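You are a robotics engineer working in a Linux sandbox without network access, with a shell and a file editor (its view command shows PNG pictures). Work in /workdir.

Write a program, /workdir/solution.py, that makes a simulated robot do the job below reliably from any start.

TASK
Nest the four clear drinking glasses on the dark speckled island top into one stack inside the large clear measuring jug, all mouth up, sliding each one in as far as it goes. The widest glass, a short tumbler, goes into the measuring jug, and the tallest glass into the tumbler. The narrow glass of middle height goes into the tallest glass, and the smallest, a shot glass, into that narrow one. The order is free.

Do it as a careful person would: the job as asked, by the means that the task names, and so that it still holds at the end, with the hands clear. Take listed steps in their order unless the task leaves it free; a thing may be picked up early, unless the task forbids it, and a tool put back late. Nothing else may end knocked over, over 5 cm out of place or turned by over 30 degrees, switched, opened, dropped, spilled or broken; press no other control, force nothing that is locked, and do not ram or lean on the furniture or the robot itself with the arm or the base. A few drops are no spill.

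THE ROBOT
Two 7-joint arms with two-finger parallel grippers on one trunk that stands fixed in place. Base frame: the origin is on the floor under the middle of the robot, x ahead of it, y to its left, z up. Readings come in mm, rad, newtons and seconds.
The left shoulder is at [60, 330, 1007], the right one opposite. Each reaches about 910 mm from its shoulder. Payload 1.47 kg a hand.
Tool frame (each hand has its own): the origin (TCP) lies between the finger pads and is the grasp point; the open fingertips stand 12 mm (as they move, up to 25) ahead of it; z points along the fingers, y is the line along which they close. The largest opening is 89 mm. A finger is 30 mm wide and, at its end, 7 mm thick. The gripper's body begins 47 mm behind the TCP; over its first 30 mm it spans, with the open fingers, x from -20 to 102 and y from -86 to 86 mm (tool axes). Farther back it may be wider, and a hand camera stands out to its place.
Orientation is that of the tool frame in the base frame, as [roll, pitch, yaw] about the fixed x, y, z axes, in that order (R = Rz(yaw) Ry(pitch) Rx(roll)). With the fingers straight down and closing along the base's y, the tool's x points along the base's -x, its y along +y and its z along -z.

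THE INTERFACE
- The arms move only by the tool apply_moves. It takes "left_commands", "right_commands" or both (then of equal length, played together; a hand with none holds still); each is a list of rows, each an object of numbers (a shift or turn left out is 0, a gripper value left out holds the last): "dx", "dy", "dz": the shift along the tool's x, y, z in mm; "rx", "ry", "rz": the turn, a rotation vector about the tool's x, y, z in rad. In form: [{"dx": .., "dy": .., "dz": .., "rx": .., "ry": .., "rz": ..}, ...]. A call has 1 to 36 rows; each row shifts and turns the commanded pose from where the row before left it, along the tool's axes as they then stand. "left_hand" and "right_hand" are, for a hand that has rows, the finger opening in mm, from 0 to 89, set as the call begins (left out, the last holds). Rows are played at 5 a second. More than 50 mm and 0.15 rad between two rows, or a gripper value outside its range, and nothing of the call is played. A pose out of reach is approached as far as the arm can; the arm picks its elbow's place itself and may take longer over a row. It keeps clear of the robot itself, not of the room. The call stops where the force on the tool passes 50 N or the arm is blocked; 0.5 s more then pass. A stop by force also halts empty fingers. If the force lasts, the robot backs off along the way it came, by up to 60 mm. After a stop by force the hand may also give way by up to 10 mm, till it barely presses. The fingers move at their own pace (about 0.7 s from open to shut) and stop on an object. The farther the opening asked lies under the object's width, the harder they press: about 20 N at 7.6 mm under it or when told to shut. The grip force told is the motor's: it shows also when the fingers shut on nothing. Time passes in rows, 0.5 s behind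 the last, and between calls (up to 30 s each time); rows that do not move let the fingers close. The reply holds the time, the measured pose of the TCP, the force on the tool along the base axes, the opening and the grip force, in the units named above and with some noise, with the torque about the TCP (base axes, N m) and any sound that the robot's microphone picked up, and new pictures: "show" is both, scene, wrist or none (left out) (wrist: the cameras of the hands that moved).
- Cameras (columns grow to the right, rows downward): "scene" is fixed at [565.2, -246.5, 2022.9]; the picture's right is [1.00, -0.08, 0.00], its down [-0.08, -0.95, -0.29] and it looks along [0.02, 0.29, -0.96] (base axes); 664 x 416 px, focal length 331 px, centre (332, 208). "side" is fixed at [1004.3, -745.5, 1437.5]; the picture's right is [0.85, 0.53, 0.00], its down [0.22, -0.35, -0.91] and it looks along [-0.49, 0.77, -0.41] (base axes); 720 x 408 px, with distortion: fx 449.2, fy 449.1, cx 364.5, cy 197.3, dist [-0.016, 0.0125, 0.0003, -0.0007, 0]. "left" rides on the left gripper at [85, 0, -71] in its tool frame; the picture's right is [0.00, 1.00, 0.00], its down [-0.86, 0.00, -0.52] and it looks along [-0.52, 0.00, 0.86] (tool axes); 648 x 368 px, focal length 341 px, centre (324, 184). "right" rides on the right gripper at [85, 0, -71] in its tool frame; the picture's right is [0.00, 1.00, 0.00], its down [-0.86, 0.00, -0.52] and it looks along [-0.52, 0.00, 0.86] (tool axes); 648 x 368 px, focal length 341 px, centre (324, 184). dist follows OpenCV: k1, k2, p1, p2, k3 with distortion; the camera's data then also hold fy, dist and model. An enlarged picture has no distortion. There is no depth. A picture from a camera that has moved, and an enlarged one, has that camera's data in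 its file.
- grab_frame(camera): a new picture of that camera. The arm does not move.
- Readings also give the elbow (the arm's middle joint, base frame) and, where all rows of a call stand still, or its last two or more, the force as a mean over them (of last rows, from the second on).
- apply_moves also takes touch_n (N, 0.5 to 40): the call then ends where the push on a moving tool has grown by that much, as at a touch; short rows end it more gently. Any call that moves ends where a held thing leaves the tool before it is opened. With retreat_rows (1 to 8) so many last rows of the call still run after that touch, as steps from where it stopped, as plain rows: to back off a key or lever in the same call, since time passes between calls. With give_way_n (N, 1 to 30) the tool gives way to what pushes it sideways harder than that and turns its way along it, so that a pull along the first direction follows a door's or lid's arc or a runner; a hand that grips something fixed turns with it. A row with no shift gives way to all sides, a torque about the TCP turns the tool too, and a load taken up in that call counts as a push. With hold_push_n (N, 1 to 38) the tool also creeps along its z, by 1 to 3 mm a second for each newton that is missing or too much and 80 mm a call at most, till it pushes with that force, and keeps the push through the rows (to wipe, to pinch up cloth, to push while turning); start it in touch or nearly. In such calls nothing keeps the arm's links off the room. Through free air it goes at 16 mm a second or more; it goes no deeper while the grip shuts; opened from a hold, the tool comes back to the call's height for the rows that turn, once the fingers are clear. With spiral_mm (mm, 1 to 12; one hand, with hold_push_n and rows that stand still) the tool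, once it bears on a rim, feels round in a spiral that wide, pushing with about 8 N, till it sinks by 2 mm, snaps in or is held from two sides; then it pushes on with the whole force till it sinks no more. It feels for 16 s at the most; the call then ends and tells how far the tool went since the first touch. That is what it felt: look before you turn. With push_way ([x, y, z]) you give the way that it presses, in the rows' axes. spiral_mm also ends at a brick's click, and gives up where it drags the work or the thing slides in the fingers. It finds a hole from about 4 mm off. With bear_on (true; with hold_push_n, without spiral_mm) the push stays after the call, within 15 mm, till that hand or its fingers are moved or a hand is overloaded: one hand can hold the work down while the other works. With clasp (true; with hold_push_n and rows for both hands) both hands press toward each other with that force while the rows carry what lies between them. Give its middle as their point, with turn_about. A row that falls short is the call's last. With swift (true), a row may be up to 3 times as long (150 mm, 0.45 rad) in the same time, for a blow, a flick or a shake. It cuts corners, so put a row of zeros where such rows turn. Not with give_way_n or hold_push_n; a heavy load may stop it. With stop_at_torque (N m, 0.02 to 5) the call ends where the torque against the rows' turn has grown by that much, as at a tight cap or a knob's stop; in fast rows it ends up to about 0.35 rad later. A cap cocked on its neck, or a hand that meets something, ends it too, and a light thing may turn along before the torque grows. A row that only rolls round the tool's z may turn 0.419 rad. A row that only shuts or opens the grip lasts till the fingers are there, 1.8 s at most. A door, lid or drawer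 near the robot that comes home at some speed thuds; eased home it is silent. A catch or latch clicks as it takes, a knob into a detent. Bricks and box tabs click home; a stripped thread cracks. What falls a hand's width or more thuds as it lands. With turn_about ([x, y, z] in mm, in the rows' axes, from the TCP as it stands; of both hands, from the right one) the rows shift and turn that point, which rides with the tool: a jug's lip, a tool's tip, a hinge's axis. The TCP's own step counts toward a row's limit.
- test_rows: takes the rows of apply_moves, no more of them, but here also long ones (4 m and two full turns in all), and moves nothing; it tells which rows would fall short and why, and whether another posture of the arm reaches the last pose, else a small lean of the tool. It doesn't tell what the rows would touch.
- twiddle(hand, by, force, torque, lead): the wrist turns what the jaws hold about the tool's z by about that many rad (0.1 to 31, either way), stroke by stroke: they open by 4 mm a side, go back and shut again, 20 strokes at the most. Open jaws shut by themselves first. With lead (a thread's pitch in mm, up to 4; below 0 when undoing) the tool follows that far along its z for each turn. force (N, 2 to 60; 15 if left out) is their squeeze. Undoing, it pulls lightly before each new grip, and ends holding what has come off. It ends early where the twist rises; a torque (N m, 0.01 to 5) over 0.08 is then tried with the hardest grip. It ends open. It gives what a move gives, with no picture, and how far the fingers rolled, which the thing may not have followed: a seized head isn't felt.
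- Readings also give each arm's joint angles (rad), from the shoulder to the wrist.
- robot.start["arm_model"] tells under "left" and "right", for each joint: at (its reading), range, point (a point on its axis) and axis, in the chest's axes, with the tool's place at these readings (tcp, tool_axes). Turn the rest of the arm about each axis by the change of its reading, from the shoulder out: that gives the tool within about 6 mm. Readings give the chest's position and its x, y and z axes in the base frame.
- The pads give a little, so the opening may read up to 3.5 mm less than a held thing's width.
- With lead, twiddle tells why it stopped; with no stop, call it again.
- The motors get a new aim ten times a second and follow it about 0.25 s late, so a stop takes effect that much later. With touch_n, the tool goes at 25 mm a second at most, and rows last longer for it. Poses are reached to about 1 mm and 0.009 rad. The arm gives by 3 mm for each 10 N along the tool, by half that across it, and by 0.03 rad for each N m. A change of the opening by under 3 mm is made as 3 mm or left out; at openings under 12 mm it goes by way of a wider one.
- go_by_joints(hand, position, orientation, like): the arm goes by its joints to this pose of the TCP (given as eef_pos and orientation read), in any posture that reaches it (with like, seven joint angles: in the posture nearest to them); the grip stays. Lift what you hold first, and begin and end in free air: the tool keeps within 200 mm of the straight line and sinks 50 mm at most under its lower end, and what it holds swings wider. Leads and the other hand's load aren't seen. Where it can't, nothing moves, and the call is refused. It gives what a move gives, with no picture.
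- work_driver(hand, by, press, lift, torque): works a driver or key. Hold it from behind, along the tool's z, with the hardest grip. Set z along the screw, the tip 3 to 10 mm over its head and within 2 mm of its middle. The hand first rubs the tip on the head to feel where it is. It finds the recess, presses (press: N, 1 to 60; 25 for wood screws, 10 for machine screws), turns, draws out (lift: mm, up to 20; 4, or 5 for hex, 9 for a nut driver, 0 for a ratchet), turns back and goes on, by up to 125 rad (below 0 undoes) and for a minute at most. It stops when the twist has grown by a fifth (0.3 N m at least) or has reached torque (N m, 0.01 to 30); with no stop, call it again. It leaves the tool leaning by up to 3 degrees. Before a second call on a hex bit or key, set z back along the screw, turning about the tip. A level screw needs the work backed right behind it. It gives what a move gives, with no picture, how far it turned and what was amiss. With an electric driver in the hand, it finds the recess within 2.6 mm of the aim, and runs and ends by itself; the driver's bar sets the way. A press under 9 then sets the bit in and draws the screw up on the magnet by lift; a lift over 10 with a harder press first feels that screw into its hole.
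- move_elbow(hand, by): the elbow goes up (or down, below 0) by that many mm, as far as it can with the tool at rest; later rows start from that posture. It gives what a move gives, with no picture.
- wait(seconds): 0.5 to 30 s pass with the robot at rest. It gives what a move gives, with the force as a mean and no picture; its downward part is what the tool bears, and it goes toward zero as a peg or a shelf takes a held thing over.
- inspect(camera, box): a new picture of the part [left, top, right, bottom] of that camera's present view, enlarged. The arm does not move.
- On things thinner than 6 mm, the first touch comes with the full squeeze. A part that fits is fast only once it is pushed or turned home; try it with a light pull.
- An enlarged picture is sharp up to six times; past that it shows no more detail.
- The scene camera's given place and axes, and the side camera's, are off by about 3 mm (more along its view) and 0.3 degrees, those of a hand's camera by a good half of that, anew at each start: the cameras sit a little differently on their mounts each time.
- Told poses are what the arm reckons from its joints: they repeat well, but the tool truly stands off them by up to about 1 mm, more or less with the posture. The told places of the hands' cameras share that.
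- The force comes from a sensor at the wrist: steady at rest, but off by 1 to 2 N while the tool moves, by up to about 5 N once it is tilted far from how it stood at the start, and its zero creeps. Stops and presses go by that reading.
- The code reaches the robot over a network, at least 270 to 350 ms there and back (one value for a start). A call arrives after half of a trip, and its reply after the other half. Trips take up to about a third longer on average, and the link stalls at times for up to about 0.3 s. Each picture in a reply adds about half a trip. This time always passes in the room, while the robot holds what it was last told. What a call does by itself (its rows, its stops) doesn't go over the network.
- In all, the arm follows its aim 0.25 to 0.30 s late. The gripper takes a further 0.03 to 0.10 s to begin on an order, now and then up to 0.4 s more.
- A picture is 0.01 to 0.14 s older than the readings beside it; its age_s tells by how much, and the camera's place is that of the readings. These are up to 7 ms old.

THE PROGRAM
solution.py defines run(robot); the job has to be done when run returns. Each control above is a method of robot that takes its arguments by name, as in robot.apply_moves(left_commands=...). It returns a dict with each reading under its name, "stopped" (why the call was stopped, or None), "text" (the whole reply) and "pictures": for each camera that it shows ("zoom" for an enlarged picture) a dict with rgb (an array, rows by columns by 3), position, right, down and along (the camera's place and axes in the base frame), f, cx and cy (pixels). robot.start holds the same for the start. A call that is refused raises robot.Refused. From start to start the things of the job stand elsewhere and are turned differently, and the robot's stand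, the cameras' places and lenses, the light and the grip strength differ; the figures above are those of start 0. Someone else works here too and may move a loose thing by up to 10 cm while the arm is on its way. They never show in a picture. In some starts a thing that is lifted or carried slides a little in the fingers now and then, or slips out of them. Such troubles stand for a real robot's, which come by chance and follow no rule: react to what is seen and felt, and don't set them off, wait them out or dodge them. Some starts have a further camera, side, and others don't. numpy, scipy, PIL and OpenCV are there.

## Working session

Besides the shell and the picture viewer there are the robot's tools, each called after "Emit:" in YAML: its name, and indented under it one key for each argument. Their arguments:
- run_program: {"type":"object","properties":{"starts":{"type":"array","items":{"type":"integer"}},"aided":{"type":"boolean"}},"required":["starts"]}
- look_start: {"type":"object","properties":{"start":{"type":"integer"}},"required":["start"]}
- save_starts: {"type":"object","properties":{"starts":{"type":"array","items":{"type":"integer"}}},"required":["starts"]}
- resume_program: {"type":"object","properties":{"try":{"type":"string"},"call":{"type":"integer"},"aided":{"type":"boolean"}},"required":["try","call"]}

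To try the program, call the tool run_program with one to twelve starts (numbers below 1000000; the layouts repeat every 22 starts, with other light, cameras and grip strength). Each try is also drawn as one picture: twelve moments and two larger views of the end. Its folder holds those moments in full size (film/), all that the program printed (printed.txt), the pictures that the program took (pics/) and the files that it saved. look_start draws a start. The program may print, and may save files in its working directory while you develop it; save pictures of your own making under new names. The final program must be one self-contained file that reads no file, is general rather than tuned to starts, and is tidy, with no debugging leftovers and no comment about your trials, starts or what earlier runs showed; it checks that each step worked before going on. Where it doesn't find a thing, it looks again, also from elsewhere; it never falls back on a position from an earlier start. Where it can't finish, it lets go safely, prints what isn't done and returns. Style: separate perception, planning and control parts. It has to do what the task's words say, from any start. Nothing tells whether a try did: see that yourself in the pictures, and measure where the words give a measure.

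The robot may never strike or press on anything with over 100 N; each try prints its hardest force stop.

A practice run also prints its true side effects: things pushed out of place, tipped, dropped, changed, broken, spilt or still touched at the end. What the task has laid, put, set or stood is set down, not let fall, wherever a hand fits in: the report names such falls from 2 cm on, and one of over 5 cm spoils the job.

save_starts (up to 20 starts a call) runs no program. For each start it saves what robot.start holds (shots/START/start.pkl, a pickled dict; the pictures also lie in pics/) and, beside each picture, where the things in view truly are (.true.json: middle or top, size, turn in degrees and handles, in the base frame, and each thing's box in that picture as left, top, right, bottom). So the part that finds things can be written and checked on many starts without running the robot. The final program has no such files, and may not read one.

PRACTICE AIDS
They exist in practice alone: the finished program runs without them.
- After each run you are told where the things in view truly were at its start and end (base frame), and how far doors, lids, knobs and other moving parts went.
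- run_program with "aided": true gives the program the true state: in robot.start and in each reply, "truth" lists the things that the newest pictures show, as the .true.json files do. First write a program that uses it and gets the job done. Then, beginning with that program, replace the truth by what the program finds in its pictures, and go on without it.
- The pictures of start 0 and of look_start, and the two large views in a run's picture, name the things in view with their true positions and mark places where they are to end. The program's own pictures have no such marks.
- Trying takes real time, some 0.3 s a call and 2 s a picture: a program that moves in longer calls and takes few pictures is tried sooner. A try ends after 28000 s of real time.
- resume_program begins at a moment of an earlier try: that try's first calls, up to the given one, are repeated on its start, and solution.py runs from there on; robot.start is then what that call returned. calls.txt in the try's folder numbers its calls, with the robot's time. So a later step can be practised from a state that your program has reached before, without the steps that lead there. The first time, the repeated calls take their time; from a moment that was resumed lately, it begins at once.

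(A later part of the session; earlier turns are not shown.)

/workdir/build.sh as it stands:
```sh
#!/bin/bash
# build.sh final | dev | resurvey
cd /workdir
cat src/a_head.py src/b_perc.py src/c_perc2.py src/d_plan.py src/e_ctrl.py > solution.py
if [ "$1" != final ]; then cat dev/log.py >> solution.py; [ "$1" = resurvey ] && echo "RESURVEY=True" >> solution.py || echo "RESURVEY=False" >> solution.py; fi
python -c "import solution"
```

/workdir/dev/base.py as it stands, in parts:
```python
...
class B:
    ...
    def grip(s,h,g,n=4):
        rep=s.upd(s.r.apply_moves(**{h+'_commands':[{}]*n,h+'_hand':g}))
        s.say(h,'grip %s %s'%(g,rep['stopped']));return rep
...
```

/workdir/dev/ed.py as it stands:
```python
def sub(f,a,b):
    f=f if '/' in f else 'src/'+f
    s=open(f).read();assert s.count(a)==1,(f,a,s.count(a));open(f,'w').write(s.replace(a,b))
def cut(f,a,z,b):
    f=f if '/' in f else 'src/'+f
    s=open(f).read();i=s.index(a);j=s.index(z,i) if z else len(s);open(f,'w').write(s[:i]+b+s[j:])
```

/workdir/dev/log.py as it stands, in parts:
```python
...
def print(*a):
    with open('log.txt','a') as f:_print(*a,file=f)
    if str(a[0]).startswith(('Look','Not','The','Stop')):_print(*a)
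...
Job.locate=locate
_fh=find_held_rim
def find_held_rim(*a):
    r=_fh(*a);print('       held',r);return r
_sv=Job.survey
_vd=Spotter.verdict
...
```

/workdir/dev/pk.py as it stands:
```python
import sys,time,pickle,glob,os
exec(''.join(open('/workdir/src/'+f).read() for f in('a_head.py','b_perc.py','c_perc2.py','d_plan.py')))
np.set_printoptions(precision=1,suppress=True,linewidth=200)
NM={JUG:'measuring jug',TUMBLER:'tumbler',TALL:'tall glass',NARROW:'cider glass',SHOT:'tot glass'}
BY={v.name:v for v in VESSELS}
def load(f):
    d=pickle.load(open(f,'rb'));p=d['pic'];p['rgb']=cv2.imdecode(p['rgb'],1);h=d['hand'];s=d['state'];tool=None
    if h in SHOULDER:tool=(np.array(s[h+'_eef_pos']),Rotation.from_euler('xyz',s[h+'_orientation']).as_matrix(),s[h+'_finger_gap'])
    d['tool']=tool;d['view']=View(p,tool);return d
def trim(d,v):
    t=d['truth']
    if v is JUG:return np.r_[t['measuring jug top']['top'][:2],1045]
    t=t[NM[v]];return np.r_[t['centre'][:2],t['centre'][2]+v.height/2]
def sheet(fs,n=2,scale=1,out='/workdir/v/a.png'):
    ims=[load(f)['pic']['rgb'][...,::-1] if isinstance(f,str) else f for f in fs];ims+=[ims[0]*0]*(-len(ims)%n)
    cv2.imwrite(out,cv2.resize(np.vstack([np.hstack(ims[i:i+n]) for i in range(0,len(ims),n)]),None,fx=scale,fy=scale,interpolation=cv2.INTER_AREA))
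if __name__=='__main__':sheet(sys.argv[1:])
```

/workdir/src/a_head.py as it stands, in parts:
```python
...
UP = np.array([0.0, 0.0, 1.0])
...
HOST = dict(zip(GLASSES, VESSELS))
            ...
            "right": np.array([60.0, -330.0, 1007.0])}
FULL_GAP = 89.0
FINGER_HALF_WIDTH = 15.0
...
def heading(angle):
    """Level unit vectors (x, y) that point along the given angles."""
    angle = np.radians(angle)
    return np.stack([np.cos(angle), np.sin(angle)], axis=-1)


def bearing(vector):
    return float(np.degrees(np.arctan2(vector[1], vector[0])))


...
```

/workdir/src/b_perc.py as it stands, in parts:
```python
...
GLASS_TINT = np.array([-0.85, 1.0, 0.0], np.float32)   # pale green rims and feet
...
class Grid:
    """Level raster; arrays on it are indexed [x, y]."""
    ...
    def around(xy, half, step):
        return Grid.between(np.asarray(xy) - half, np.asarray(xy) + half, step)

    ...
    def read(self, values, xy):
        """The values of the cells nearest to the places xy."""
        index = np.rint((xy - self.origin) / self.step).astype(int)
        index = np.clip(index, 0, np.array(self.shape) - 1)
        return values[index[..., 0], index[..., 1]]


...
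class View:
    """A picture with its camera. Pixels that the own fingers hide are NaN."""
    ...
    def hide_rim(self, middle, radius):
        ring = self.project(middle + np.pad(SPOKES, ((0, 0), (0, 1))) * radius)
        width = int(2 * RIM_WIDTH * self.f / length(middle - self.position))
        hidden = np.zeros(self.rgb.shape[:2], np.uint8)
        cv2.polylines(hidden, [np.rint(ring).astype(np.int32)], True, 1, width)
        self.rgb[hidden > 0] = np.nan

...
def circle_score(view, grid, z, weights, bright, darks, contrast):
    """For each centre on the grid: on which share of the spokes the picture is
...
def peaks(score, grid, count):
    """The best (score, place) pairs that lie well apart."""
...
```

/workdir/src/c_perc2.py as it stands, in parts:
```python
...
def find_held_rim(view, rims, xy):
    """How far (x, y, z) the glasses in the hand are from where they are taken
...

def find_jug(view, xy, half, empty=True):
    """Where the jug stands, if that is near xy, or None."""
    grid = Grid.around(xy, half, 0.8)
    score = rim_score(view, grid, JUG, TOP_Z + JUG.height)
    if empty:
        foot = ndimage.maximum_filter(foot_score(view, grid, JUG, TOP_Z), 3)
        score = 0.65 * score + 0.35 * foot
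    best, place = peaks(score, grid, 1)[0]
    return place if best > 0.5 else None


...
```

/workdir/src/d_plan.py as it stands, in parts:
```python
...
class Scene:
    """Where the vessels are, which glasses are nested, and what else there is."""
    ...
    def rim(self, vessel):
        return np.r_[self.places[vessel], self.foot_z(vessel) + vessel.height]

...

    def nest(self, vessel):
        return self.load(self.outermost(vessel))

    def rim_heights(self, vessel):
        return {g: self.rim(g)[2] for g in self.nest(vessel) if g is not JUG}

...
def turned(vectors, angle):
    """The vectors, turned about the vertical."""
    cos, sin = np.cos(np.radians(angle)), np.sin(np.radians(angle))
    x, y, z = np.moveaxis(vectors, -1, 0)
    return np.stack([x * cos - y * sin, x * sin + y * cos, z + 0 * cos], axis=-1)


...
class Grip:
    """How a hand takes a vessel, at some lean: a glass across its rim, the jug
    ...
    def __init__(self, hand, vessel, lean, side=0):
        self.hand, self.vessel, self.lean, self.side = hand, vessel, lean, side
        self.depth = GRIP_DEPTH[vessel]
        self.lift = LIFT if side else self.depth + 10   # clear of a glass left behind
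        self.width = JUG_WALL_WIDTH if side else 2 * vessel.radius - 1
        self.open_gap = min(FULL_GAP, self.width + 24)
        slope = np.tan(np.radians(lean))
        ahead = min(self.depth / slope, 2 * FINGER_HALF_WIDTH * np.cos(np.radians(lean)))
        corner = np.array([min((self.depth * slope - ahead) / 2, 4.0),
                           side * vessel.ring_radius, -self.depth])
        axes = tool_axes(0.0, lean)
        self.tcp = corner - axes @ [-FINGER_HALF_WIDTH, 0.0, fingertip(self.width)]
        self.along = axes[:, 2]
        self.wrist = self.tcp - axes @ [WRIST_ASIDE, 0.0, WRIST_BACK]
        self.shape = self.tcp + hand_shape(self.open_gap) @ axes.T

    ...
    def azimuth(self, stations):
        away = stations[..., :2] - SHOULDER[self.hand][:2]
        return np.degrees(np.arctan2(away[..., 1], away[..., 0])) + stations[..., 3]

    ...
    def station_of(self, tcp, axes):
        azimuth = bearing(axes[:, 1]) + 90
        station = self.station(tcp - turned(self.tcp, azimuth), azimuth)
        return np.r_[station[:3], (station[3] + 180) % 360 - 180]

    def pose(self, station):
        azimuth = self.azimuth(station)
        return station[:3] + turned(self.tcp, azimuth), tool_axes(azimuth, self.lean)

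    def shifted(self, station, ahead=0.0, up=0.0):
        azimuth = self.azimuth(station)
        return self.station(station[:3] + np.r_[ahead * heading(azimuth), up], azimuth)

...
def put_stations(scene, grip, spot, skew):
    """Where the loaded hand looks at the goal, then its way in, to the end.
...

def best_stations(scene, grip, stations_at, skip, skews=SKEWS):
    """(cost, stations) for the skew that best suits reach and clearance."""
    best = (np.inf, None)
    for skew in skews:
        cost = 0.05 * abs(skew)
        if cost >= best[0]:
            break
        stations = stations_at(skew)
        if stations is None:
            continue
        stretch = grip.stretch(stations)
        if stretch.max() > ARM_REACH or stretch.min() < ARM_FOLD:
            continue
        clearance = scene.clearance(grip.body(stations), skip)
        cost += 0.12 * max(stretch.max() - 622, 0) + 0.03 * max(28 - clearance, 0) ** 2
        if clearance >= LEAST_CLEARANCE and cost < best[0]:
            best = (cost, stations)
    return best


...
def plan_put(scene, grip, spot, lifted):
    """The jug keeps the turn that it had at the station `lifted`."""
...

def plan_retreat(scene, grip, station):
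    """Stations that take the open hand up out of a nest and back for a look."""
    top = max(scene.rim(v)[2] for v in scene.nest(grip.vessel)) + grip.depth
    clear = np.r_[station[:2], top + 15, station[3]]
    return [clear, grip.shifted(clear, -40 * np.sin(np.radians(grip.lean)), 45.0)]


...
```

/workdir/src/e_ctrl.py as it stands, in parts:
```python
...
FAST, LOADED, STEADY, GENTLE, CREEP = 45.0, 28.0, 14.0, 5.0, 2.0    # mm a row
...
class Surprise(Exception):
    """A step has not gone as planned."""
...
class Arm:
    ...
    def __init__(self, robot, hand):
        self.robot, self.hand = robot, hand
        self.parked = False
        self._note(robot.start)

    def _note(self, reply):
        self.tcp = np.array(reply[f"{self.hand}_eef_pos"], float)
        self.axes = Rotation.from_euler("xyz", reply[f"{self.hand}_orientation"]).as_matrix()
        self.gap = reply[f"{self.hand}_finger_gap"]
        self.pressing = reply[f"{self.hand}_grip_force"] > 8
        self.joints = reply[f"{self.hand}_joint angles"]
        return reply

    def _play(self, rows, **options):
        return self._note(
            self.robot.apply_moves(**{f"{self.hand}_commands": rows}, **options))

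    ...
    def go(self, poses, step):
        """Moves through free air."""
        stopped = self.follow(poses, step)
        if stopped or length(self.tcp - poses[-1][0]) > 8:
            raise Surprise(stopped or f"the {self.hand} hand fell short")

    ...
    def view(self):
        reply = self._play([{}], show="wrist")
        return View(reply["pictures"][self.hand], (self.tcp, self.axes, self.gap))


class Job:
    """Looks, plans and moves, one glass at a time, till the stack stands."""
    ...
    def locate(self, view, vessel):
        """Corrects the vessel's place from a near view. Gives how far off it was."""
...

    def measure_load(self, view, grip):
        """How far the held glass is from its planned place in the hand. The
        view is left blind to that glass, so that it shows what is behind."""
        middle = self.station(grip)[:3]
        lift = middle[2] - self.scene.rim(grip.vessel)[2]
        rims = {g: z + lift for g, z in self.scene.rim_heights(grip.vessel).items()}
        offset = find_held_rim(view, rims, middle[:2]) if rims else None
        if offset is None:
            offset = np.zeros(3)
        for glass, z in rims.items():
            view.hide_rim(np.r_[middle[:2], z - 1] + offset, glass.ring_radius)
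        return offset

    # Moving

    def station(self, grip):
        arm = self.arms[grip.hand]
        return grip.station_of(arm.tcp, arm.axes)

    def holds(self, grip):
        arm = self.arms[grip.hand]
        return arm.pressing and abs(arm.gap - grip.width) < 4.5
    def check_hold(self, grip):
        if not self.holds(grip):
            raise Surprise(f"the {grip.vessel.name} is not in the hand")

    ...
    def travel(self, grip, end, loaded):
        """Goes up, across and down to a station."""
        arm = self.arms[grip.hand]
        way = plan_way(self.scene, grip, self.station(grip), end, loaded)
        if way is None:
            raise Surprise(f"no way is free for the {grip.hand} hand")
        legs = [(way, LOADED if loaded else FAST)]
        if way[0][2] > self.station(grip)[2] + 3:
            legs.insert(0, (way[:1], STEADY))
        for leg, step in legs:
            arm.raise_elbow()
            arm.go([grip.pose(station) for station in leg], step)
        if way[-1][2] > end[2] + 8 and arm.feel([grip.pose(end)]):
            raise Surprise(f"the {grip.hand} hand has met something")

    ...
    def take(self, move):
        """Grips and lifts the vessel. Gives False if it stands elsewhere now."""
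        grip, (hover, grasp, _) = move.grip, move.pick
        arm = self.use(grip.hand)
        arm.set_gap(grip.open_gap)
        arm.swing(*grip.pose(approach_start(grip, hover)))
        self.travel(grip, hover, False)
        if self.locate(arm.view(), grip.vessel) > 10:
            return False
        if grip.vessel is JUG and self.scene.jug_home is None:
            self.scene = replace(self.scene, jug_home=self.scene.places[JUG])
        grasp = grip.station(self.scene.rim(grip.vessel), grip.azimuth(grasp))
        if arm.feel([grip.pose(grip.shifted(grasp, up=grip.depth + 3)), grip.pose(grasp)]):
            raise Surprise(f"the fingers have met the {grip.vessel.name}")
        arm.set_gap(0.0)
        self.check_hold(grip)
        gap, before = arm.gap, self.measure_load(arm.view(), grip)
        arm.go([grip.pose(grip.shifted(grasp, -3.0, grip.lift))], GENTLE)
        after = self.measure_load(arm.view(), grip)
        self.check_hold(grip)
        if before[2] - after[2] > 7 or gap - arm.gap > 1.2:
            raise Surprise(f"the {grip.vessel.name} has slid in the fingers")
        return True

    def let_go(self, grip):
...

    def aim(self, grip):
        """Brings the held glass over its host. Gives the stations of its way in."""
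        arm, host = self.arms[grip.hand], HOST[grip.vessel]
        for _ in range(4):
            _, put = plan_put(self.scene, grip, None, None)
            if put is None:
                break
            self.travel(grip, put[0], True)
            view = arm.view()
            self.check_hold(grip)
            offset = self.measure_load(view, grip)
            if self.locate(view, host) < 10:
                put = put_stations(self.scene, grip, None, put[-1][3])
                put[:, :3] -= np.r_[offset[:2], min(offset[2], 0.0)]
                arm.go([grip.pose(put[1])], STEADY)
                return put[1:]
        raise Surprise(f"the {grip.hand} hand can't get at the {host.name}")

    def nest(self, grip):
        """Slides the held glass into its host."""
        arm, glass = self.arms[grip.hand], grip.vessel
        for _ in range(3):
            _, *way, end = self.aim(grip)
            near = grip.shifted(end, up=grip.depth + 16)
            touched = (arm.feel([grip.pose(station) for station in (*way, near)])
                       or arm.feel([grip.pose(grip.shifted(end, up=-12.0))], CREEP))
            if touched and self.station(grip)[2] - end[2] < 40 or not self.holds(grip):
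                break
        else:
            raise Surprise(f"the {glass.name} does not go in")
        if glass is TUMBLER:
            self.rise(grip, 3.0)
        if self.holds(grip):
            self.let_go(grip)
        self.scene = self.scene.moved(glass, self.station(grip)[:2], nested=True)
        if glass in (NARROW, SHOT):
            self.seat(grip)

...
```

View /workdir/v/a.png

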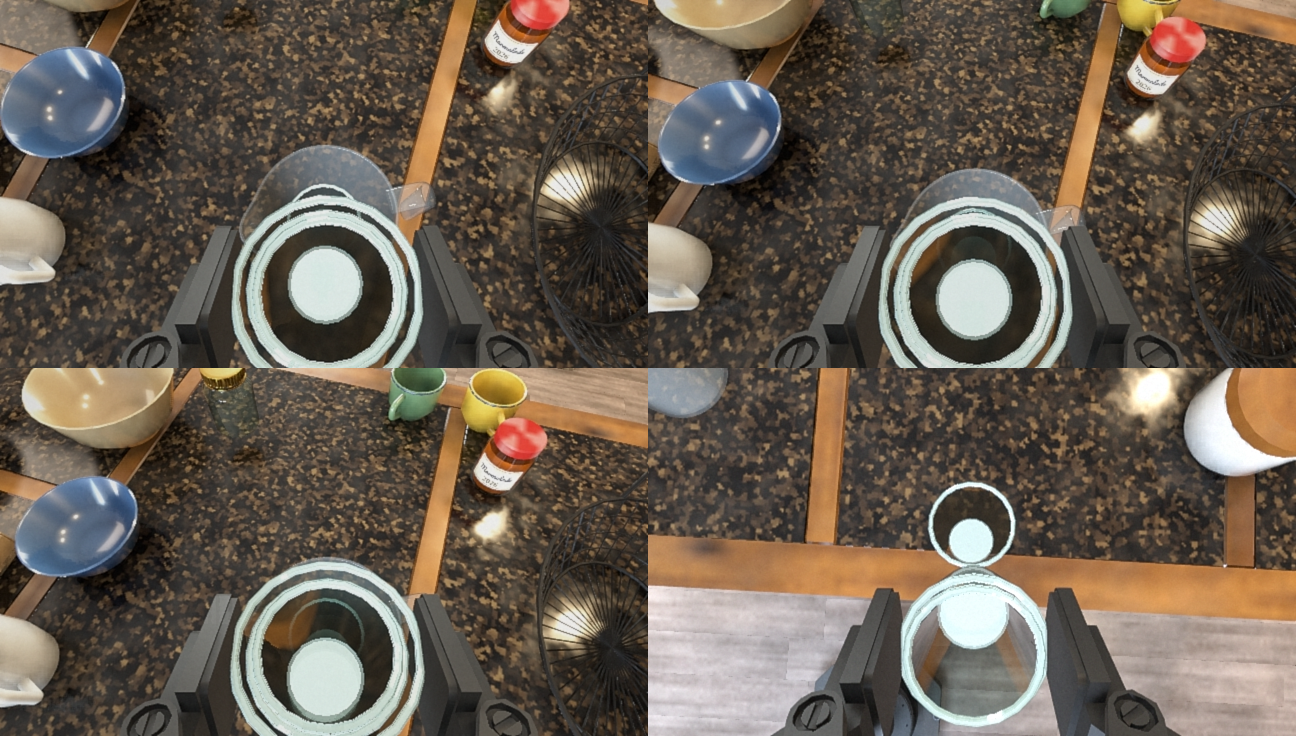

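```bash
cd /workdir && cat > dev/t10.py <<'E'
exec(open('/workdir/dev/pk.py').read().split("if __name__")[0])
def find_held_foot(view,glass,middle):
    grid=Grid.around(middle[:2],22.,0.7)
    r=glass.foot_radius
    score=circle_score(view,grid,middle[2]+7,GLASS_TINT,r-A,[r+B],14.0)
    _,p=peaks(cv2.GaussianBlur(score,(0,0),2.0),grid,1)[0]
    return p-middle[:2],grid.read(score,p)
D=[]
for f in sorted(glob.glob('runs/01[56]_start*/p*_aim.pkl')):
    if '015_start7' in f or '015_start12' in f:continue
    d=load(f);v=BY[d['grip'][1]]
    sc=Scene({BY[k]:p for k,p in d['places'].items()},0,None,frozenset(BY[n] for n in d['nested']))
    g=Grip(d['hand'],v,d['grip'][2]);st=g.station_of(*d['tool'][:2])
    rims={k:z-sc.rim(v)[2]+st[2] for k,z in sc.rim_heights(v).items()}
    r=find_held_rim(d['view'],rims,st[:2])
    if r is None:print(f,'no rim');continue
    inner=list(rims)[-1];D.append((f,d,v,g,st,rims,r,inner))
for A,B in((1.5,1.5),(2.5,1.5),(2.5,2.5),(1.5,2.5),(3,1)):
  out=[];bad=[]
  for f,d,v,g,st,rims,r,inner in D:
    o,s=find_held_foot(d['view'],inner,np.r_[st[:2],rims[inner]-inner.height]+r)
    t=np.degrees(turned(np.r_[o,0],-g.azimuth(st))[:2]/(inner.height-7));out.append((*t,s))
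    if np.abs(t).max()>2 or d['truth'][NM[v]]['tilt']>1 or s<.5:bad.append((f[5:-8],v.name[:4],len(rims),int(g.lean),t,round(float(s),2),d['truth'][NM[v]]['tilt']))
  out=np.array(out);print(A,B,len(out),np.median(out,0),np.percentile(np.abs(out),90,axis=0),len(bad))
  if (A,B)==(2.5,1.5):
    for b in bad:print('   ',*b)
E
python dev/t10.py
```

```text
1.5 1.5 93 [ 0.  -0.1  0.9] [1.4 0.8 1. ] 7
2.5 1.5 93 [ 0.  -0.1  0.9] [1.5 0.8 1. ] 7
    015_start14/p081 shot 1 34 [-2.  -0.2] 0.98 0
    016_start12/p041 tumb 1 34 [ 2.6 -0.1] 1.0 3
    016_start16/p099 narr 2 34 [5.1 0.1] 0.71 5
    016_start16/p105 narr 2 34 [ 5.  -0.5] 0.71 5
    016_start16/p111 narr 2 34 [ 5.  -0.5] 0.71 5
    016_start16/p156 tumb 1 28 [2.1 0.2] 0.88 2
    016_start18/p087 narr 1 43 [ 2.4 -0.1] 1.0 3
2.5 2.5 93 [-0.1 -0.1  0.9] [1.7 0.8 1. ] 10
1.5 2.5 93 [ 0.  -0.1  0.9] [1.6 0.8 1. ] 10
3 1 93 [ 0.  -0.1  0.9] [1.6 0.8 1. ] 6
```

```bash
cd /workdir && python - <<'E'
exec(open('dev/ed.py').read())
sub('c_perc2.py','def find_jug(','''def find_held_tilt(view, glass, rim, azimuth):
    """How far a held glass's foot has swung out toward the azimuth, from under
    the middle of its rim; zero if the foot can't be made out."""
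    grid, drop = Grid.around(rim[:2], 24.0, 0.7), glass.height - 7
    score = circle_score(view, grid, rim[2] - drop, GLASS_TINT, glass.foot_radius - 2.5,
                         [glass.foot_radius + 1.5], 14.0)
    _, place = peaks(cv2.GaussianBlur(score, (0, 0), 2.0), grid, 1)[0]
    if grid.read(score, place) < 0.45:
        return 0.0
    return bearing((drop, (place - rim[:2]) @ heading(azimuth)))


def find_jug(''')
sub('d_plan.py','''        self.hand, self.vessel, self.lean, self.side = hand, vessel, lean, side
''','''        self.hand, self.vessel, self.side = hand, vessel, side
''')
sub('d_plan.py','''        slope = np.tan(np.radians(lean))
''','''        self.set_lean(lean)

    def set_lean(self, lean):
        self.lean = lean
        slope = np.tan(np.radians(max(lean, 1.0)))
''')
sub('d_plan.py','side * vessel.ring_radius, -self.depth','self.side * self.vessel.ring_radius, -self.depth')
sub('d_plan.py','''        self.along = axes[:, 2]
''','''        self.along = axes[:, 2]
        self.camera = self.tcp + axes @ HAND_CAMERA
''')
sub('a_head.py','FULL_GAP = 89.0','HAND_CAMERA = np.array([85.0, 0.0, -71.0])\nFULL_GAP = 89.0')
sub('d_plan.py','def plan_retreat(','''def plan_clear_look(scene, grip, put):
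    """A station farther back, from which the camera sees past the held glass."""
    glass, host = grip.vessel, HOST[grip.vessel]
    ahead, _, above = grip.camera
    drop = above + put[0][2] - scene.rim(host)[2]
    back = ahead + (glass.radius - ahead) * drop / above + host.radius
    return grip.shifted(put[-1], -np.clip(back, 90.0, 240.0), put[0][2] - put[-1][2])


def plan_retreat(''')
cut('e_ctrl.py','    def measure_load','    # Moving','''    def measure_load(self, view, grip):
        """(shift, tilt) of the held glass from its planned place in the hand. The
        view is left blind to its rim, so that it shows only what is behind."""
        station = self.station(grip)
        lift = station[2] - self.scene.rim(grip.vessel)[2]
        rims = {g: z + lift for g, z in self.scene.rim_heights(grip.vessel).items()}
        shift = find_held_rim(view, rims, station[:2]) if rims else None
        if shift is None:
            return np.zeros(3), 0.0
        middles = {glass: np.r_[station[:2], z] + shift for glass, z in rims.items()}
        innermost = list(rims)[-1]
        tilt = find_held_tilt(view, innermost, middles[innermost], grip.azimuth(station))
        for glass, middle in middles.items():
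            view.hide_rim(middle - UP, glass.ring_radius)
        return shift, tilt

''')
sub('e_ctrl.py','''        self.parked = False
        self._note(robot.start)''','''        self.parked = False
        self.sight_error = 0.0      # how much too high its camera sees things
        self._note(robot.start)''')
sub('e_ctrl.py','''        reply = self._play([{}], show="wrist")
        return View(reply["pictures"][self.hand], (self.tcp, self.axes, self.gap))
''','''        picture = self._play([{}], show="wrist")["pictures"][self.hand]
        position = np.array(picture["position"]) - self.sight_error * UP
        return View({**picture, "position": position}, (self.tcp, self.axes, self.gap))
''')
sub('e_ctrl.py','''        gap, before = arm.gap, self.measure_load(arm.view(), grip)
        arm.go([grip.pose(grip.shifted(grasp, -3.0, grip.lift))], GENTLE)
        after = self.measure_load(arm.view(), grip)
        self.check_hold(grip)
        if before[2] - after[2] > 7 or gap - arm.gap > 1.2:
            raise Surprise(f"the {grip.vessel.name} has slid in the fingers")
        return True
''','''        self.lift(grip, grasp)
        return True

    def lift(self, grip, grasp):
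        """Lifts the gripped vessel off the top and sees that it stays as gripped.
        While it still stands, its known height shows the camera's error."""
        arm = self.arms[grip.hand]
        gap, (shift, _) = arm.gap, self.measure_load(arm.view(), grip)
        arm.sight_error = float(np.clip(arm.sight_error + shift[2], -8.0, 8.0))
        arm.go([grip.pose(grip.shifted(grasp, -3.0, grip.lift))], GENTLE)
        shift, tilt = self.measure_load(arm.view(), grip)
        self.check_hold(grip)
        if shift[2] < -5 or abs(tilt) > 4 or gap - arm.gap > 1.2:
            raise Surprise(f"the {grip.vessel.name} has slid in the fingers")
''')
sub('e_ctrl.py','legs.insert(0, (way[:1], STEADY))','legs.insert(0, (way[:1], GENTLE if loaded else STEADY))')
cut('e_ctrl.py','    def aim(','    def nest(','''    def aim(self, grip):
        """Brings the held glass upright over its host. Gives the rest of its way."""
        arm, glass, host = self.arms[grip.hand], grip.vessel, HOST[grip.vessel]
        for _ in range(4):
            _, put = plan_put(self.scene, grip, None, None)
            if put is None:
                break
            self.travel(grip, put[0], True)
            view = arm.view()
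            self.check_hold(grip)
            shift, tilt = self.measure_load(view, grip)
            try:
                moved = self.locate(view, host)
            except Surprise:
                self.travel(grip, plan_clear_look(self.scene, grip, put), True)
                view = arm.view()
                shift, tilt = self.measure_load(view, grip)
                moved = self.locate(view, host)
            if abs(tilt) > 3.5:
                grip.set_lean(grip.lean - tilt)
            elif moved < 10:
                put = allow_for(grip, put_stations(self.scene, grip, None, put[-1][3]),
                                shift, tilt)
                arm.go([grip.pose(put[0]), grip.pose(put[1])], STEADY)
                return put[2:]
        raise Surprise(f"the {grip.hand} hand can't bring the {glass.name} to its place")

''')
sub('e_ctrl.py','_, *way, end = self.aim(grip)','*way, end = self.aim(grip)')
sub('d_plan.py','def best_stations(','''def allow_for(grip, put, shift, tilt):
    """The stations of a glass that sits shifted and tilted in the hand: its foot
    is aimed at the host's mouth, and its rim at the end of the way."""
    standing_out = np.clip(put[:, 2:3] - put[-1][2], 0.0, grip.vessel.height)
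    swing = standing_out * np.tan(np.radians(tilt)) * heading(grip.azimuth(put[-1]))
    return put - np.pad(swing, ((0, 0), (0, 2))) - np.r_[shift[:2], min(shift[2], 0.0), 0.0]


def best_stations(''')
sub('dev/log.py','''_fh=find_held_rim
def find_held_rim(*a):
    r=_fh(*a);print('       held',r);return r
''','''_ml=Job.measure_load
def measure_load(*a):
    r=_ml(*a);print('       held',r[0],'tilt %.1f'%r[1]);return r
Job.measure_load=measure_load
''')
E
./build.sh dev
```

```text
(no output)
```

Emit:
run_program:
  starts: [16,17,40,41,44,45,46,48,49,51,52,53]
  aided: true

```text
start 16: the program ran to its end; ended at 269 s after 122 calls; force stops 0; side effects: tot glass tipped; cider glass tipped; picture: runs/017_start16/film.png
truly, at the start (base frame, mm): tumbler middle [520.0, 180.0, 950.0], turned 125.0 degrees; measuring jug top [719.0, 38.0, 904.0], turned 63.0 degrees; tall glass middle [547.0, -301.0, 970.0], turned -100.0 degrees; tumbler top [520.0, 180.0, 908.0], turned 125.0 degrees; cider glass middle [634.0, 223.0, 955.0], turned -24.0 degrees; tall glass top [547.0, -301.0, 908.0], turned -100.0 degrees; tot glass middle [739.0, -119.0, 938.0], turned -5.0 degrees; cider glass top [634.0, 223.0, 908.0], turned -24.0 degrees
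truly, at the end (base frame, mm): tumbler middle [520.0, 180.0, 950.0], turned 125.0 degrees; measuring jug top [719.0, 38.0, 904.0], turned 63.0 degrees; tall glass middle [547.0, -301.0, 970.0], turned -100.0 degrees; tumbler top [520.0, 180.0, 908.0], turned 125.0 degrees; cider glass middle [585.0, 264.0, 924.0], turned 23.0 degrees; tall glass top [547.0, -301.0, 908.0], turned -100.0 degrees; tot glass middle [574.0, 285.0, 925.0], turned 27.0 degrees; cider glass top [607.0, 222.0, 923.0], turned 23.0 degrees
truly, parts that move: string drawer slides from 0 (shut) to 257 (open) mm: 0 at the start, 0 to 0 on the way, 0 at the end; baking spoon drawer slides from 0 (shut) to 257 (open) mm: 0 at the start, 0 to 0 on the way, 0 at the end; pepper mill top turns from 0 (shut) to 360 (open) degrees: -0 at the start, -0 to -0 on the way, -0 at the end
Looking again: stopped in row 4 (right hand): the held thing left the tool; the commanded pose is now the measured one.
Stopping: the narrow glass is nowhere seen standing.
Not done: the tumbler is not in the measuring jug.
Not done: the tall glass is not in the tumbler.
Not done: the narrow glass is not in the tall glass.

start 17: the program ran to its end; ended at 306 s after 140 calls; force stops 0; side effects: none; picture: runs/017_start17/film.png
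truly, at the start (base frame, mm): tumbler middle [625.0, 102.0, 950.0], turned 177.0 degrees; measuring jug top [813.0, -89.0, 904.0], turned -60.0 degrees; tall glass middle [539.0, 4.0, 970.0], turned 7.0 degrees; tumbler top [625.0, 102.0, 908.0], turned 177.0 degrees; cider glass middle [540.0, 503.0, 955.0], turned 112.0 degrees; tall glass top [539.0, 4.0, 908.0], turned 7.0 degrees; tot glass middle [670.0, -200.0, 938.0], turned 180.0 degrees; cider glass top [540.0, 503.0, 908.0], turned 112.0 degrees
truly, at the end (base frame, mm): tumbler middle [820.0, -84.0, 954.0], turned -159.0 degrees; measuring jug top [812.0, -90.0, 904.0], turned -58.0 degrees; tall glass middle [820.0, -85.0, 990.0], turned -9.0 degrees; tumbler top [820.0, -84.0, 912.0], turned -159.0 degrees; cider glass middle [819.0, -86.0, 996.0], turned 63.0 degrees; tall glass top [820.0, -84.0, 928.0], turned -9.0 degrees; tot glass middle [819.0, -86.0, 1020.0], turned -155.0 degrees; cider glass top [820.0, -85.0, 949.0], turned 63.0 degrees
truly, parts that move: napkin drawer slides from 0 (shut) to 257 (open) mm: 0 at the start, 0 to 0 on the way, 0 at the end; string drawer slides from 0 (shut) to 257 (open) mm: 0 at the start, 0 to 0 on the way, 0 at the end; baking spoon drawer slides from 0 (shut) to 257 (open) mm: 0 at the start, 0 to 0 on the way, 0 at the end

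start 40: the program ran to its end; ended at 296 s after 136 calls; force stops 0; side effects: none; picture: runs/017_start40/film.png
truly, at the start (base frame, mm): tumbler middle [602.0, 302.0, 950.0], turned -178.0 degrees; measuring jug top [772.0, 65.0, 904.0], turned -55.0 degrees; tall glass middle [514.0, -309.0, 970.0], turned 118.0 degrees; tumbler top [602.0, 302.0, 908.0], turned -178.0 degrees; cider glass middle [510.0, 566.0, 955.0], turned 28.0 degrees; tall glass top [514.0, -309.0, 908.0], turned 118.0 degrees; tot glass middle [845.0, -125.0, 938.0], turned 24.0 degrees; cider glass top [510.0, 566.0, 908.0], turned 28.0 degrees
truly, at the end (base frame, mm): tumbler middle [772.0, 67.0, 954.0], turned 163.0 degrees; measuring jug top [771.0, 65.0, 904.0], turned -56.0 degrees; tall glass middle [772.0, 67.0, 989.0], turned 153.0 degrees; tumbler top [772.0, 67.0, 912.0], turned 163.0 degrees; cider glass middle [772.0, 67.0, 995.0], turned -22.0 degrees; tall glass top [772.0, 67.0, 927.0], turned 153.0 degrees; tot glass middle [772.0, 67.0, 1019.0], turned 51.0 degrees; cider glass top [772.0, 67.0, 948.0], turned -22.0 degrees
truly, parts that move: string drawer slides from 0 (shut) to 257 (open) mm: 0 at the start, 0 to 0 on the way, 0 at the end; baking spoon drawer slides from 0 (shut) to 257 (open) mm: 0 at the start, 0 to 0 on the way, 0 at the end; napkin drawer slides from 0 (shut) to 257 (open) mm: 0 at the start, 0 to 0 on the way, 0 at the end

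start 41: the program ran to its end; ended at 363 s after 173 calls; force stops 0; side effects: none; picture: runs/017_start41/film.png
truly, at the start (base frame, mm): tumbler middle [513.0, -7.0, 950.0], turned 115.0 degrees; measuring jug top [723.0, -45.0, 904.0], turned 15.0 degrees; tall glass middle [548.0, -329.0, 970.0], turned 133.0 degrees; tumbler top [513.0, -7.0, 908.0], turned 115.0 degrees; cider glass middle [606.0, 459.0, 955.0], turned -27.0 degrees; tall glass top [548.0, -329.0, 908.0], turned 133.0 degrees; tot glass middle [905.0, -129.0, 938.0], turned -113.0 degrees; cider glass top [606.0, 459.0, 908.0], turned -27.0 degrees
truly, at the end (base frame, mm): tumbler middle [725.0, -44.0, 954.0], turned 96.0 degrees; measuring jug top [723.0, -45.0, 904.0], turned 16.0 degrees; tall glass middle [725.0, -45.0, 989.0], turned 156.0 degrees; tumbler top [725.0, -44.0, 912.0], turned 96.0 degrees; cider glass middle [725.0, -45.0, 995.0], turned -65.0 degrees; tall glass top [725.0, -44.0, 927.0], turned 156.0 degrees; tot glass middle [725.0, -45.0, 1019.0], turned -101.0 degrees; cider glass top [725.0, -45.0, 948.0], turned -65.0 degrees
truly, parts that move: string drawer slides from 0 (shut) to 257 (open) mm: 0 at the start, 0 to 0 on the way, 0 at the end; baking spoon drawer slides from 0 (shut) to 257 (open) mm: 0 at the start, 0 to 0 on the way, 0 at the end; napkin drawer slides from 0 (shut) to 257 (open) mm: 0 at the start, 0 to 0 on the way, 0 at the end
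Looking again: the narrow glass has slid in the fingers.

start 44: the program ran to its end; ended at 306 s after 134 calls; force stops 0; side effects: none; picture: runs/017_start44/film.png
truly, at the start (base frame, mm): tumbler middle [513.0, 159.0, 950.0], turned 97.0 degrees; measuring jug top [895.0, 61.0, 904.0], turned 33.0 degrees; tall glass middle [626.0, -320.0, 970.0], turned -148.0 degrees; tumbler top [513.0, 159.0, 908.0], turned 97.0 degrees; cider glass middle [565.0, 404.0, 955.0], turned 106.0 degrees; tall glass top [626.0, -320.0, 908.0], turned -148.0 degrees; tot glass middle [911.0, -86.0, 938.0], turned -109.0 degrees; cider glass top [565.0, 404.0, 908.0], turned 106.0 degrees
truly, at the end (base frame, mm): tumbler middle [909.0, 63.0, 954.0], turned 92.0 degrees; measuring jug top [894.0, 62.0, 904.0], turned 31.0 degrees; tall glass middle [626.0, -320.0, 970.0], turned -148.0 degrees; tumbler top [909.0, 63.0, 912.0], turned 92.0 degrees; cider glass middle [626.0, -320.0, 977.0], turned 35.0 degrees; tall glass top [626.0, -320.0, 908.0], turned -148.0 degrees; tot glass middle [626.0, -320.0, 1001.0], turned -108.0 degrees; cider glass top [626.0, -320.0, 930.0], turned 35.0 degrees
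truly, parts that move: string drawer slides from 0 (shut) to 257 (open) mm: 0 at the start, 0 to 0 on the way, 0 at the end; baking spoon drawer slides from 0 (shut) to 257 (open) mm: 0 at the start, 0 to 0 on the way, 0 at the end
Looking again: stopped in row 6 (right hand): the held thing left the tool; the commanded pose is now the measured one.
Stopping: no safe move is left.
Not done: the tall glass is not in the tumbler.

start 45: the program ran to its end; ended at 299 s after 124 calls; force stops 0; side effects: none; picture: runs/017_start45/film.png
truly, at the start (base frame, mm): tumbler middle [580.0, -28.0, 950.0], turned -94.0 degrees; measuring jug top [799.0, 55.0, 904.0], turned 172.0 degrees; tall glass middle [726.0, -231.0, 970.0], turned 132.0 degrees; tumbler top [580.0, -28.0, 908.0], turned -94.0 degrees; cider glass middle [579.0, 393.0, 955.0], turned -29.0 degrees; tall glass top [726.0, -231.0, 908.0], turned 132.0 degrees; tot glass middle [863.0, -167.0, 938.0], turned -149.0 degrees; cider glass top [579.0, 393.0, 908.0], turned -29.0 degrees
truly, at the end (base frame, mm): tumbler middle [518.0, -94.0, 950.0], turned -96.0 degrees; measuring jug top [799.0, 55.0, 904.0], turned 172.0 degrees; tall glass middle [607.0, 91.0, 970.0], turned 154.0 degrees; tumbler top [518.0, -94.0, 908.0], turned -96.0 degrees; cider glass middle [607.0, 91.0, 978.0], turned -60.0 degrees; tall glass top [607.0, 91.0, 908.0], turned 154.0 degrees; tot glass middle [607.0, 91.0, 1002.0], turned -95.0 degrees; cider glass top [607.0, 91.0, 931.0], turned -60.0 degrees
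truly, parts that move: baking spoon drawer slides from 0 (shut) to 257 (open) mm: 0 at the start, 0 to 0 on the way, 0 at the end; string drawer slides from 0 (shut) to 257 (open) mm: 0 at the start, 0 to 0 on the way, 0 at the end; napkin drawer slides from 0 (shut) to 257 (open) mm: 0 at the start, 0 to 0 on the way, 0 at the end
Stopping: no safe move is left.
Not done: the tumbler is not in the measuring jug.
Not done: the tall glass is not in the tumbler.

start 46: the program ran to its end; ended at 291 s after 135 calls; force stops 0; side effects: none; picture: runs/017_start46/film.png
truly, at the start (base frame, mm): tumbler middle [578.0, 78.0, 950.0], turned 100.0 degrees; measuring jug top [782.0, 43.0, 904.0], turned -20.0 degrees; tall glass middle [738.0, -254.0, 970.0], turned 84.0 degrees; tumbler top [578.0, 78.0, 908.0], turned 100.0 degrees; cider glass middle [636.0, 531.0, 955.0], turned 180.0 degrees; tall glass top [738.0, -254.0, 908.0], turned 84.0 degrees; tot glass middle [773.0, -109.0, 938.0], turned -144.0 degrees; cider glass top [636.0, 531.0, 908.0], turned 180.0 degrees
truly, at the end (base frame, mm): tumbler middle [785.0, 43.0, 954.0], turned 105.0 degrees; measuring jug top [782.0, 43.0, 904.0], turned -20.0 degrees; tall glass middle [785.0, 43.0, 989.0], turned 105.0 degrees; tumbler top [785.0, 43.0, 912.0], turned 105.0 degrees; cider glass middle [785.0, 43.0, 996.0], turned 139.0 degrees; tall glass top [785.0, 43.0, 927.0], turned 105.0 degrees; tot glass middle [785.0, 43.0, 1020.0], turned -114.0 degrees; cider glass top [785.0, 43.0, 949.0], turned 139.0 degrees
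truly, parts that move: string drawer slides from 0 (shut) to 257 (open) mm: 0 at the start, 0 to 0 on the way, 0 at the end

start 48: the program ran to its end; ended at 299 s after 139 calls; force stops 0; side effects: none; picture: runs/017_start48/film.png
truly, at the start (base frame, mm): tumbler middle [528.0, 75.0, 950.0], turned -174.0 degrees; measuring jug top [862.0, -37.0, 904.0], turned 137.0 degrees; tall glass middle [513.0, -231.0, 970.0], turned -46.0 degrees; tumbler top [528.0, 75.0, 908.0], turned -174.0 degrees; cider glass middle [503.0, 483.0, 955.0], turned 78.0 degrees; tall glass top [513.0, -231.0, 908.0], turned -46.0 degrees; tot glass middle [736.0, -173.0, 938.0], turned 72.0 degrees; cider glass top [503.0, 483.0, 908.0], turned 78.0 degrees
truly, at the end (base frame, mm): tumbler middle [876.0, -31.0, 954.0], turned 163.0 degrees; measuring jug top [861.0, -37.0, 904.0], turned 136.0 degrees; tall glass middle [876.0, -30.0, 990.0], turned -41.0 degrees; tumbler top [876.0, -31.0, 912.0], turned 163.0 degrees; cider glass middle [876.0, -29.0, 996.0], turned -2.0 degrees; tall glass top [876.0, -30.0, 928.0], turned -41.0 degrees; tot glass middle [875.0, -29.0, 1020.0], turned 73.0 degrees; cider glass top [876.0, -30.0, 949.0], turned -2.0 degrees
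truly, parts that move: napkin drawer slides from 0 (shut) to 257 (open) mm: 0 at the start, 0 to 0 on the way, 0 at the end; string drawer slides from 0 (shut) to 257 (open) mm: 0 at the start, 0 to 0 on the way, 0 at the end

start 49: the program ran to its end; ended at 402 s after 184 calls; force stops 0; side effects: none; picture: runs/017_start49/film.png
truly, at the start (base frame, mm): tumbler middle [620.0, 53.0, 950.0], turned -70.0 degrees; measuring jug top [789.0, -196.0, 904.0], turned 95.0 degrees; tall glass middle [727.0, -327.0, 970.0], turned 130.0 degrees; tumbler top [620.0, 53.0, 908.0], turned -70.0 degrees; cider glass middle [647.0, 311.0, 955.0], turned 108.0 degrees; tall glass top [727.0, -327.0, 908.0], turned 130.0 degrees; tot glass middle [896.0, -100.0, 938.0], turned -173.0 degrees; cider glass top [647.0, 311.0, 908.0], turned 108.0 degrees
truly, at the end (base frame, mm): tumbler middle [790.0, -198.0, 954.0], turned -95.0 degrees; measuring jug top [782.0, -202.0, 904.0], turned 96.0 degrees; tall glass middle [790.0, -198.0, 989.0], turned 140.0 degrees; tumbler top [790.0, -198.0, 912.0], turned -95.0 degrees; cider glass middle [790.0, -198.0, 993.0], turned 71.0 degrees; tot glass middle [790.0, -198.0, 1017.0], turned -147.0 degrees; cider glass top [790.0, -198.0, 946.0], turned 71.0 degrees
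truly, parts that move: string drawer slides from 0 (shut) to 257 (open) mm: 0 at the start, 0 to 0 on the way, 0 at the end; baking spoon drawer slides from 0 (shut) to 257 (open) mm: 0 at the start, 0 to 0 on the way, 0 at the end; pepper mill top turns from 0 (shut) to 360 (open) degrees: -0 at the start, -0 to -0 on the way, -0 at the end

start 51: the program ran to its end; ended at 501 s after 227 calls; force stops 0; side effects: none; picture: runs/017_start51/film.png
truly, at the start (base frame, mm): tumbler middle [526.0, 297.0, 950.0], turned 151.0 degrees; measuring jug top [753.0, 3.0, 904.0], turned -43.0 degrees; tall glass middle [512.0, -42.0, 970.0], turned 160.0 degrees; tumbler top [526.0, 297.0, 908.0], turned 151.0 degrees; cider glass middle [690.0, 478.0, 955.0], turned -95.0 degrees; tall glass top [512.0, -42.0, 908.0], turned 160.0 degrees; tot glass middle [947.0, -196.0, 938.0], turned 66.0 degrees; cider glass top [690.0, 478.0, 908.0], turned -95.0 degrees
truly, at the end (base frame, mm): tumbler middle [752.0, -6.0, 954.0], turned 122.0 degrees; measuring jug top [749.0, -5.0, 904.0], turned -43.0 degrees; tall glass middle [752.0, -6.0, 989.0], turned 152.0 degrees; tumbler top [752.0, -6.0, 912.0], turned 122.0 degrees; cider glass middle [752.0, -6.0, 997.0], turned -138.0 degrees; tall glass top [752.0, -6.0, 927.0], turned 152.0 degrees; tot glass middle [751.0, -6.0, 1021.0], turned 78.0 degrees; cider glass top [752.0, -6.0, 950.0], turned -138.0 degrees
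truly, parts that move: string drawer slides from 0 (shut) to 257 (open) mm: 0 at the start, 0 to 0 on the way, 0 at the end; napkin drawer slides from 0 (shut) to 257 (open) mm: 0 at the start, 0 to 0 on the way, 0 at the end
Looking again: stopped in row 6 (left hand): the held thing left the tool; the commanded pose is now the measured one.

start 52: the program ran to its end; ended at 305 s after 140 calls; force stops 0; side effects: none; picture: runs/017_start52/film.png
truly, at the start (base frame, mm): tumbler middle [685.0, 92.0, 950.0], turned 150.0 degrees; measuring jug top [848.0, -14.0, 904.0], turned -117.0 degrees; tall glass middle [542.0, -40.0, 970.0], turned -84.0 degrees; tumbler top [685.0, 92.0, 908.0], turned 150.0 degrees; cider glass middle [598.0, 545.0, 955.0], turned 29.0 degrees; tall glass top [542.0, -40.0, 908.0], turned -84.0 degrees; tot glass middle [747.0, -184.0, 938.0], turned 174.0 degrees; cider glass top [598.0, 545.0, 908.0], turned 29.0 degrees
truly, at the end (base frame, mm): tumbler middle [858.0, -23.0, 954.0], turned 146.0 degrees; measuring jug top [851.0, -17.0, 904.0], turned -117.0 degrees; tall glass middle [859.0, -23.0, 990.0], turned -94.0 degrees; tumbler top [858.0, -23.0, 912.0], turned 146.0 degrees; cider glass middle [859.0, -23.0, 998.0], turned -61.0 degrees; tall glass top [858.0, -23.0, 928.0], turned -94.0 degrees; tot glass middle [859.0, -23.0, 1022.0], turned -170.0 degrees; cider glass top [858.0, -23.0, 951.0], turned -61.0 degrees
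truly, parts that move: napkin drawer slides from 0 (shut) to 257 (open) mm: 0 at the start, 0 to 0 on the way, 0 at the end; string drawer slides from 0 (shut) to 257 (open) mm: 0 at the start, 0 to 0 on the way, 0 at the end; baking spoon drawer slides from 0 (shut) to 257 (open) mm: 0 at the start, 0 to 0 on the way, 0 at the end

start 53: the program ran to its end; ended at 312 s after 149 calls; force stops 0; side effects: tot glass tipped; picture: runs/017_start53/film.png
truly, at the start (base frame, mm): tumbler middle [607.0, 164.0, 950.0], turned 170.0 degrees; measuring jug top [735.0, -171.0, 904.0], turned 0.0 degrees; tall glass middle [553.0, -386.0, 970.0], turned -59.0 degrees; tumbler top [607.0, 164.0, 908.0], turned 170.0 degrees; cider glass middle [538.0, 368.0, 955.0], turned -78.0 degrees; tall glass top [553.0, -386.0, 908.0], turned -59.0 degrees; tot glass middle [920.0, -196.0, 938.0], turned 122.0 degrees; cider glass top [538.0, 368.0, 908.0], turned -78.0 degrees
truly, at the end (base frame, mm): tumbler middle [607.0, 164.0, 950.0], turned 170.0 degrees; measuring jug top [737.0, -178.0, 904.0], turned 0.0 degrees; tall glass middle [553.0, -386.0, 970.0], turned -59.0 degrees; tumbler top [607.0, 164.0, 908.0], turned 170.0 degrees; cider glass middle [538.0, 368.0, 955.0], turned -78.0 degrees; tall glass top [553.0, -386.0, 908.0], turned -59.0 degrees; tot glass middle [517.0, -122.0, 921.0], turned 22.0 degrees; cider glass top [538.0, 368.0, 908.0], turned -78.0 degrees
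truly, parts that move: battery drawer slides from 0 (shut) to 257 (open) mm: 0 at the start, 0 to 0 on the way, 0 at the end
Looking again: stopped in row 15 (left hand): the held thing left the tool; the commanded pose is now the measured one.
Stopping: the shot glass is nowhere seen standing.
Not done: the tumbler is not in the measuring jug.
Not done: the tall glass is not in the tumbler.
Not done: the narrow glass is not in the tall glass.
Not done: the shot glass is not in the narrow glass.
```

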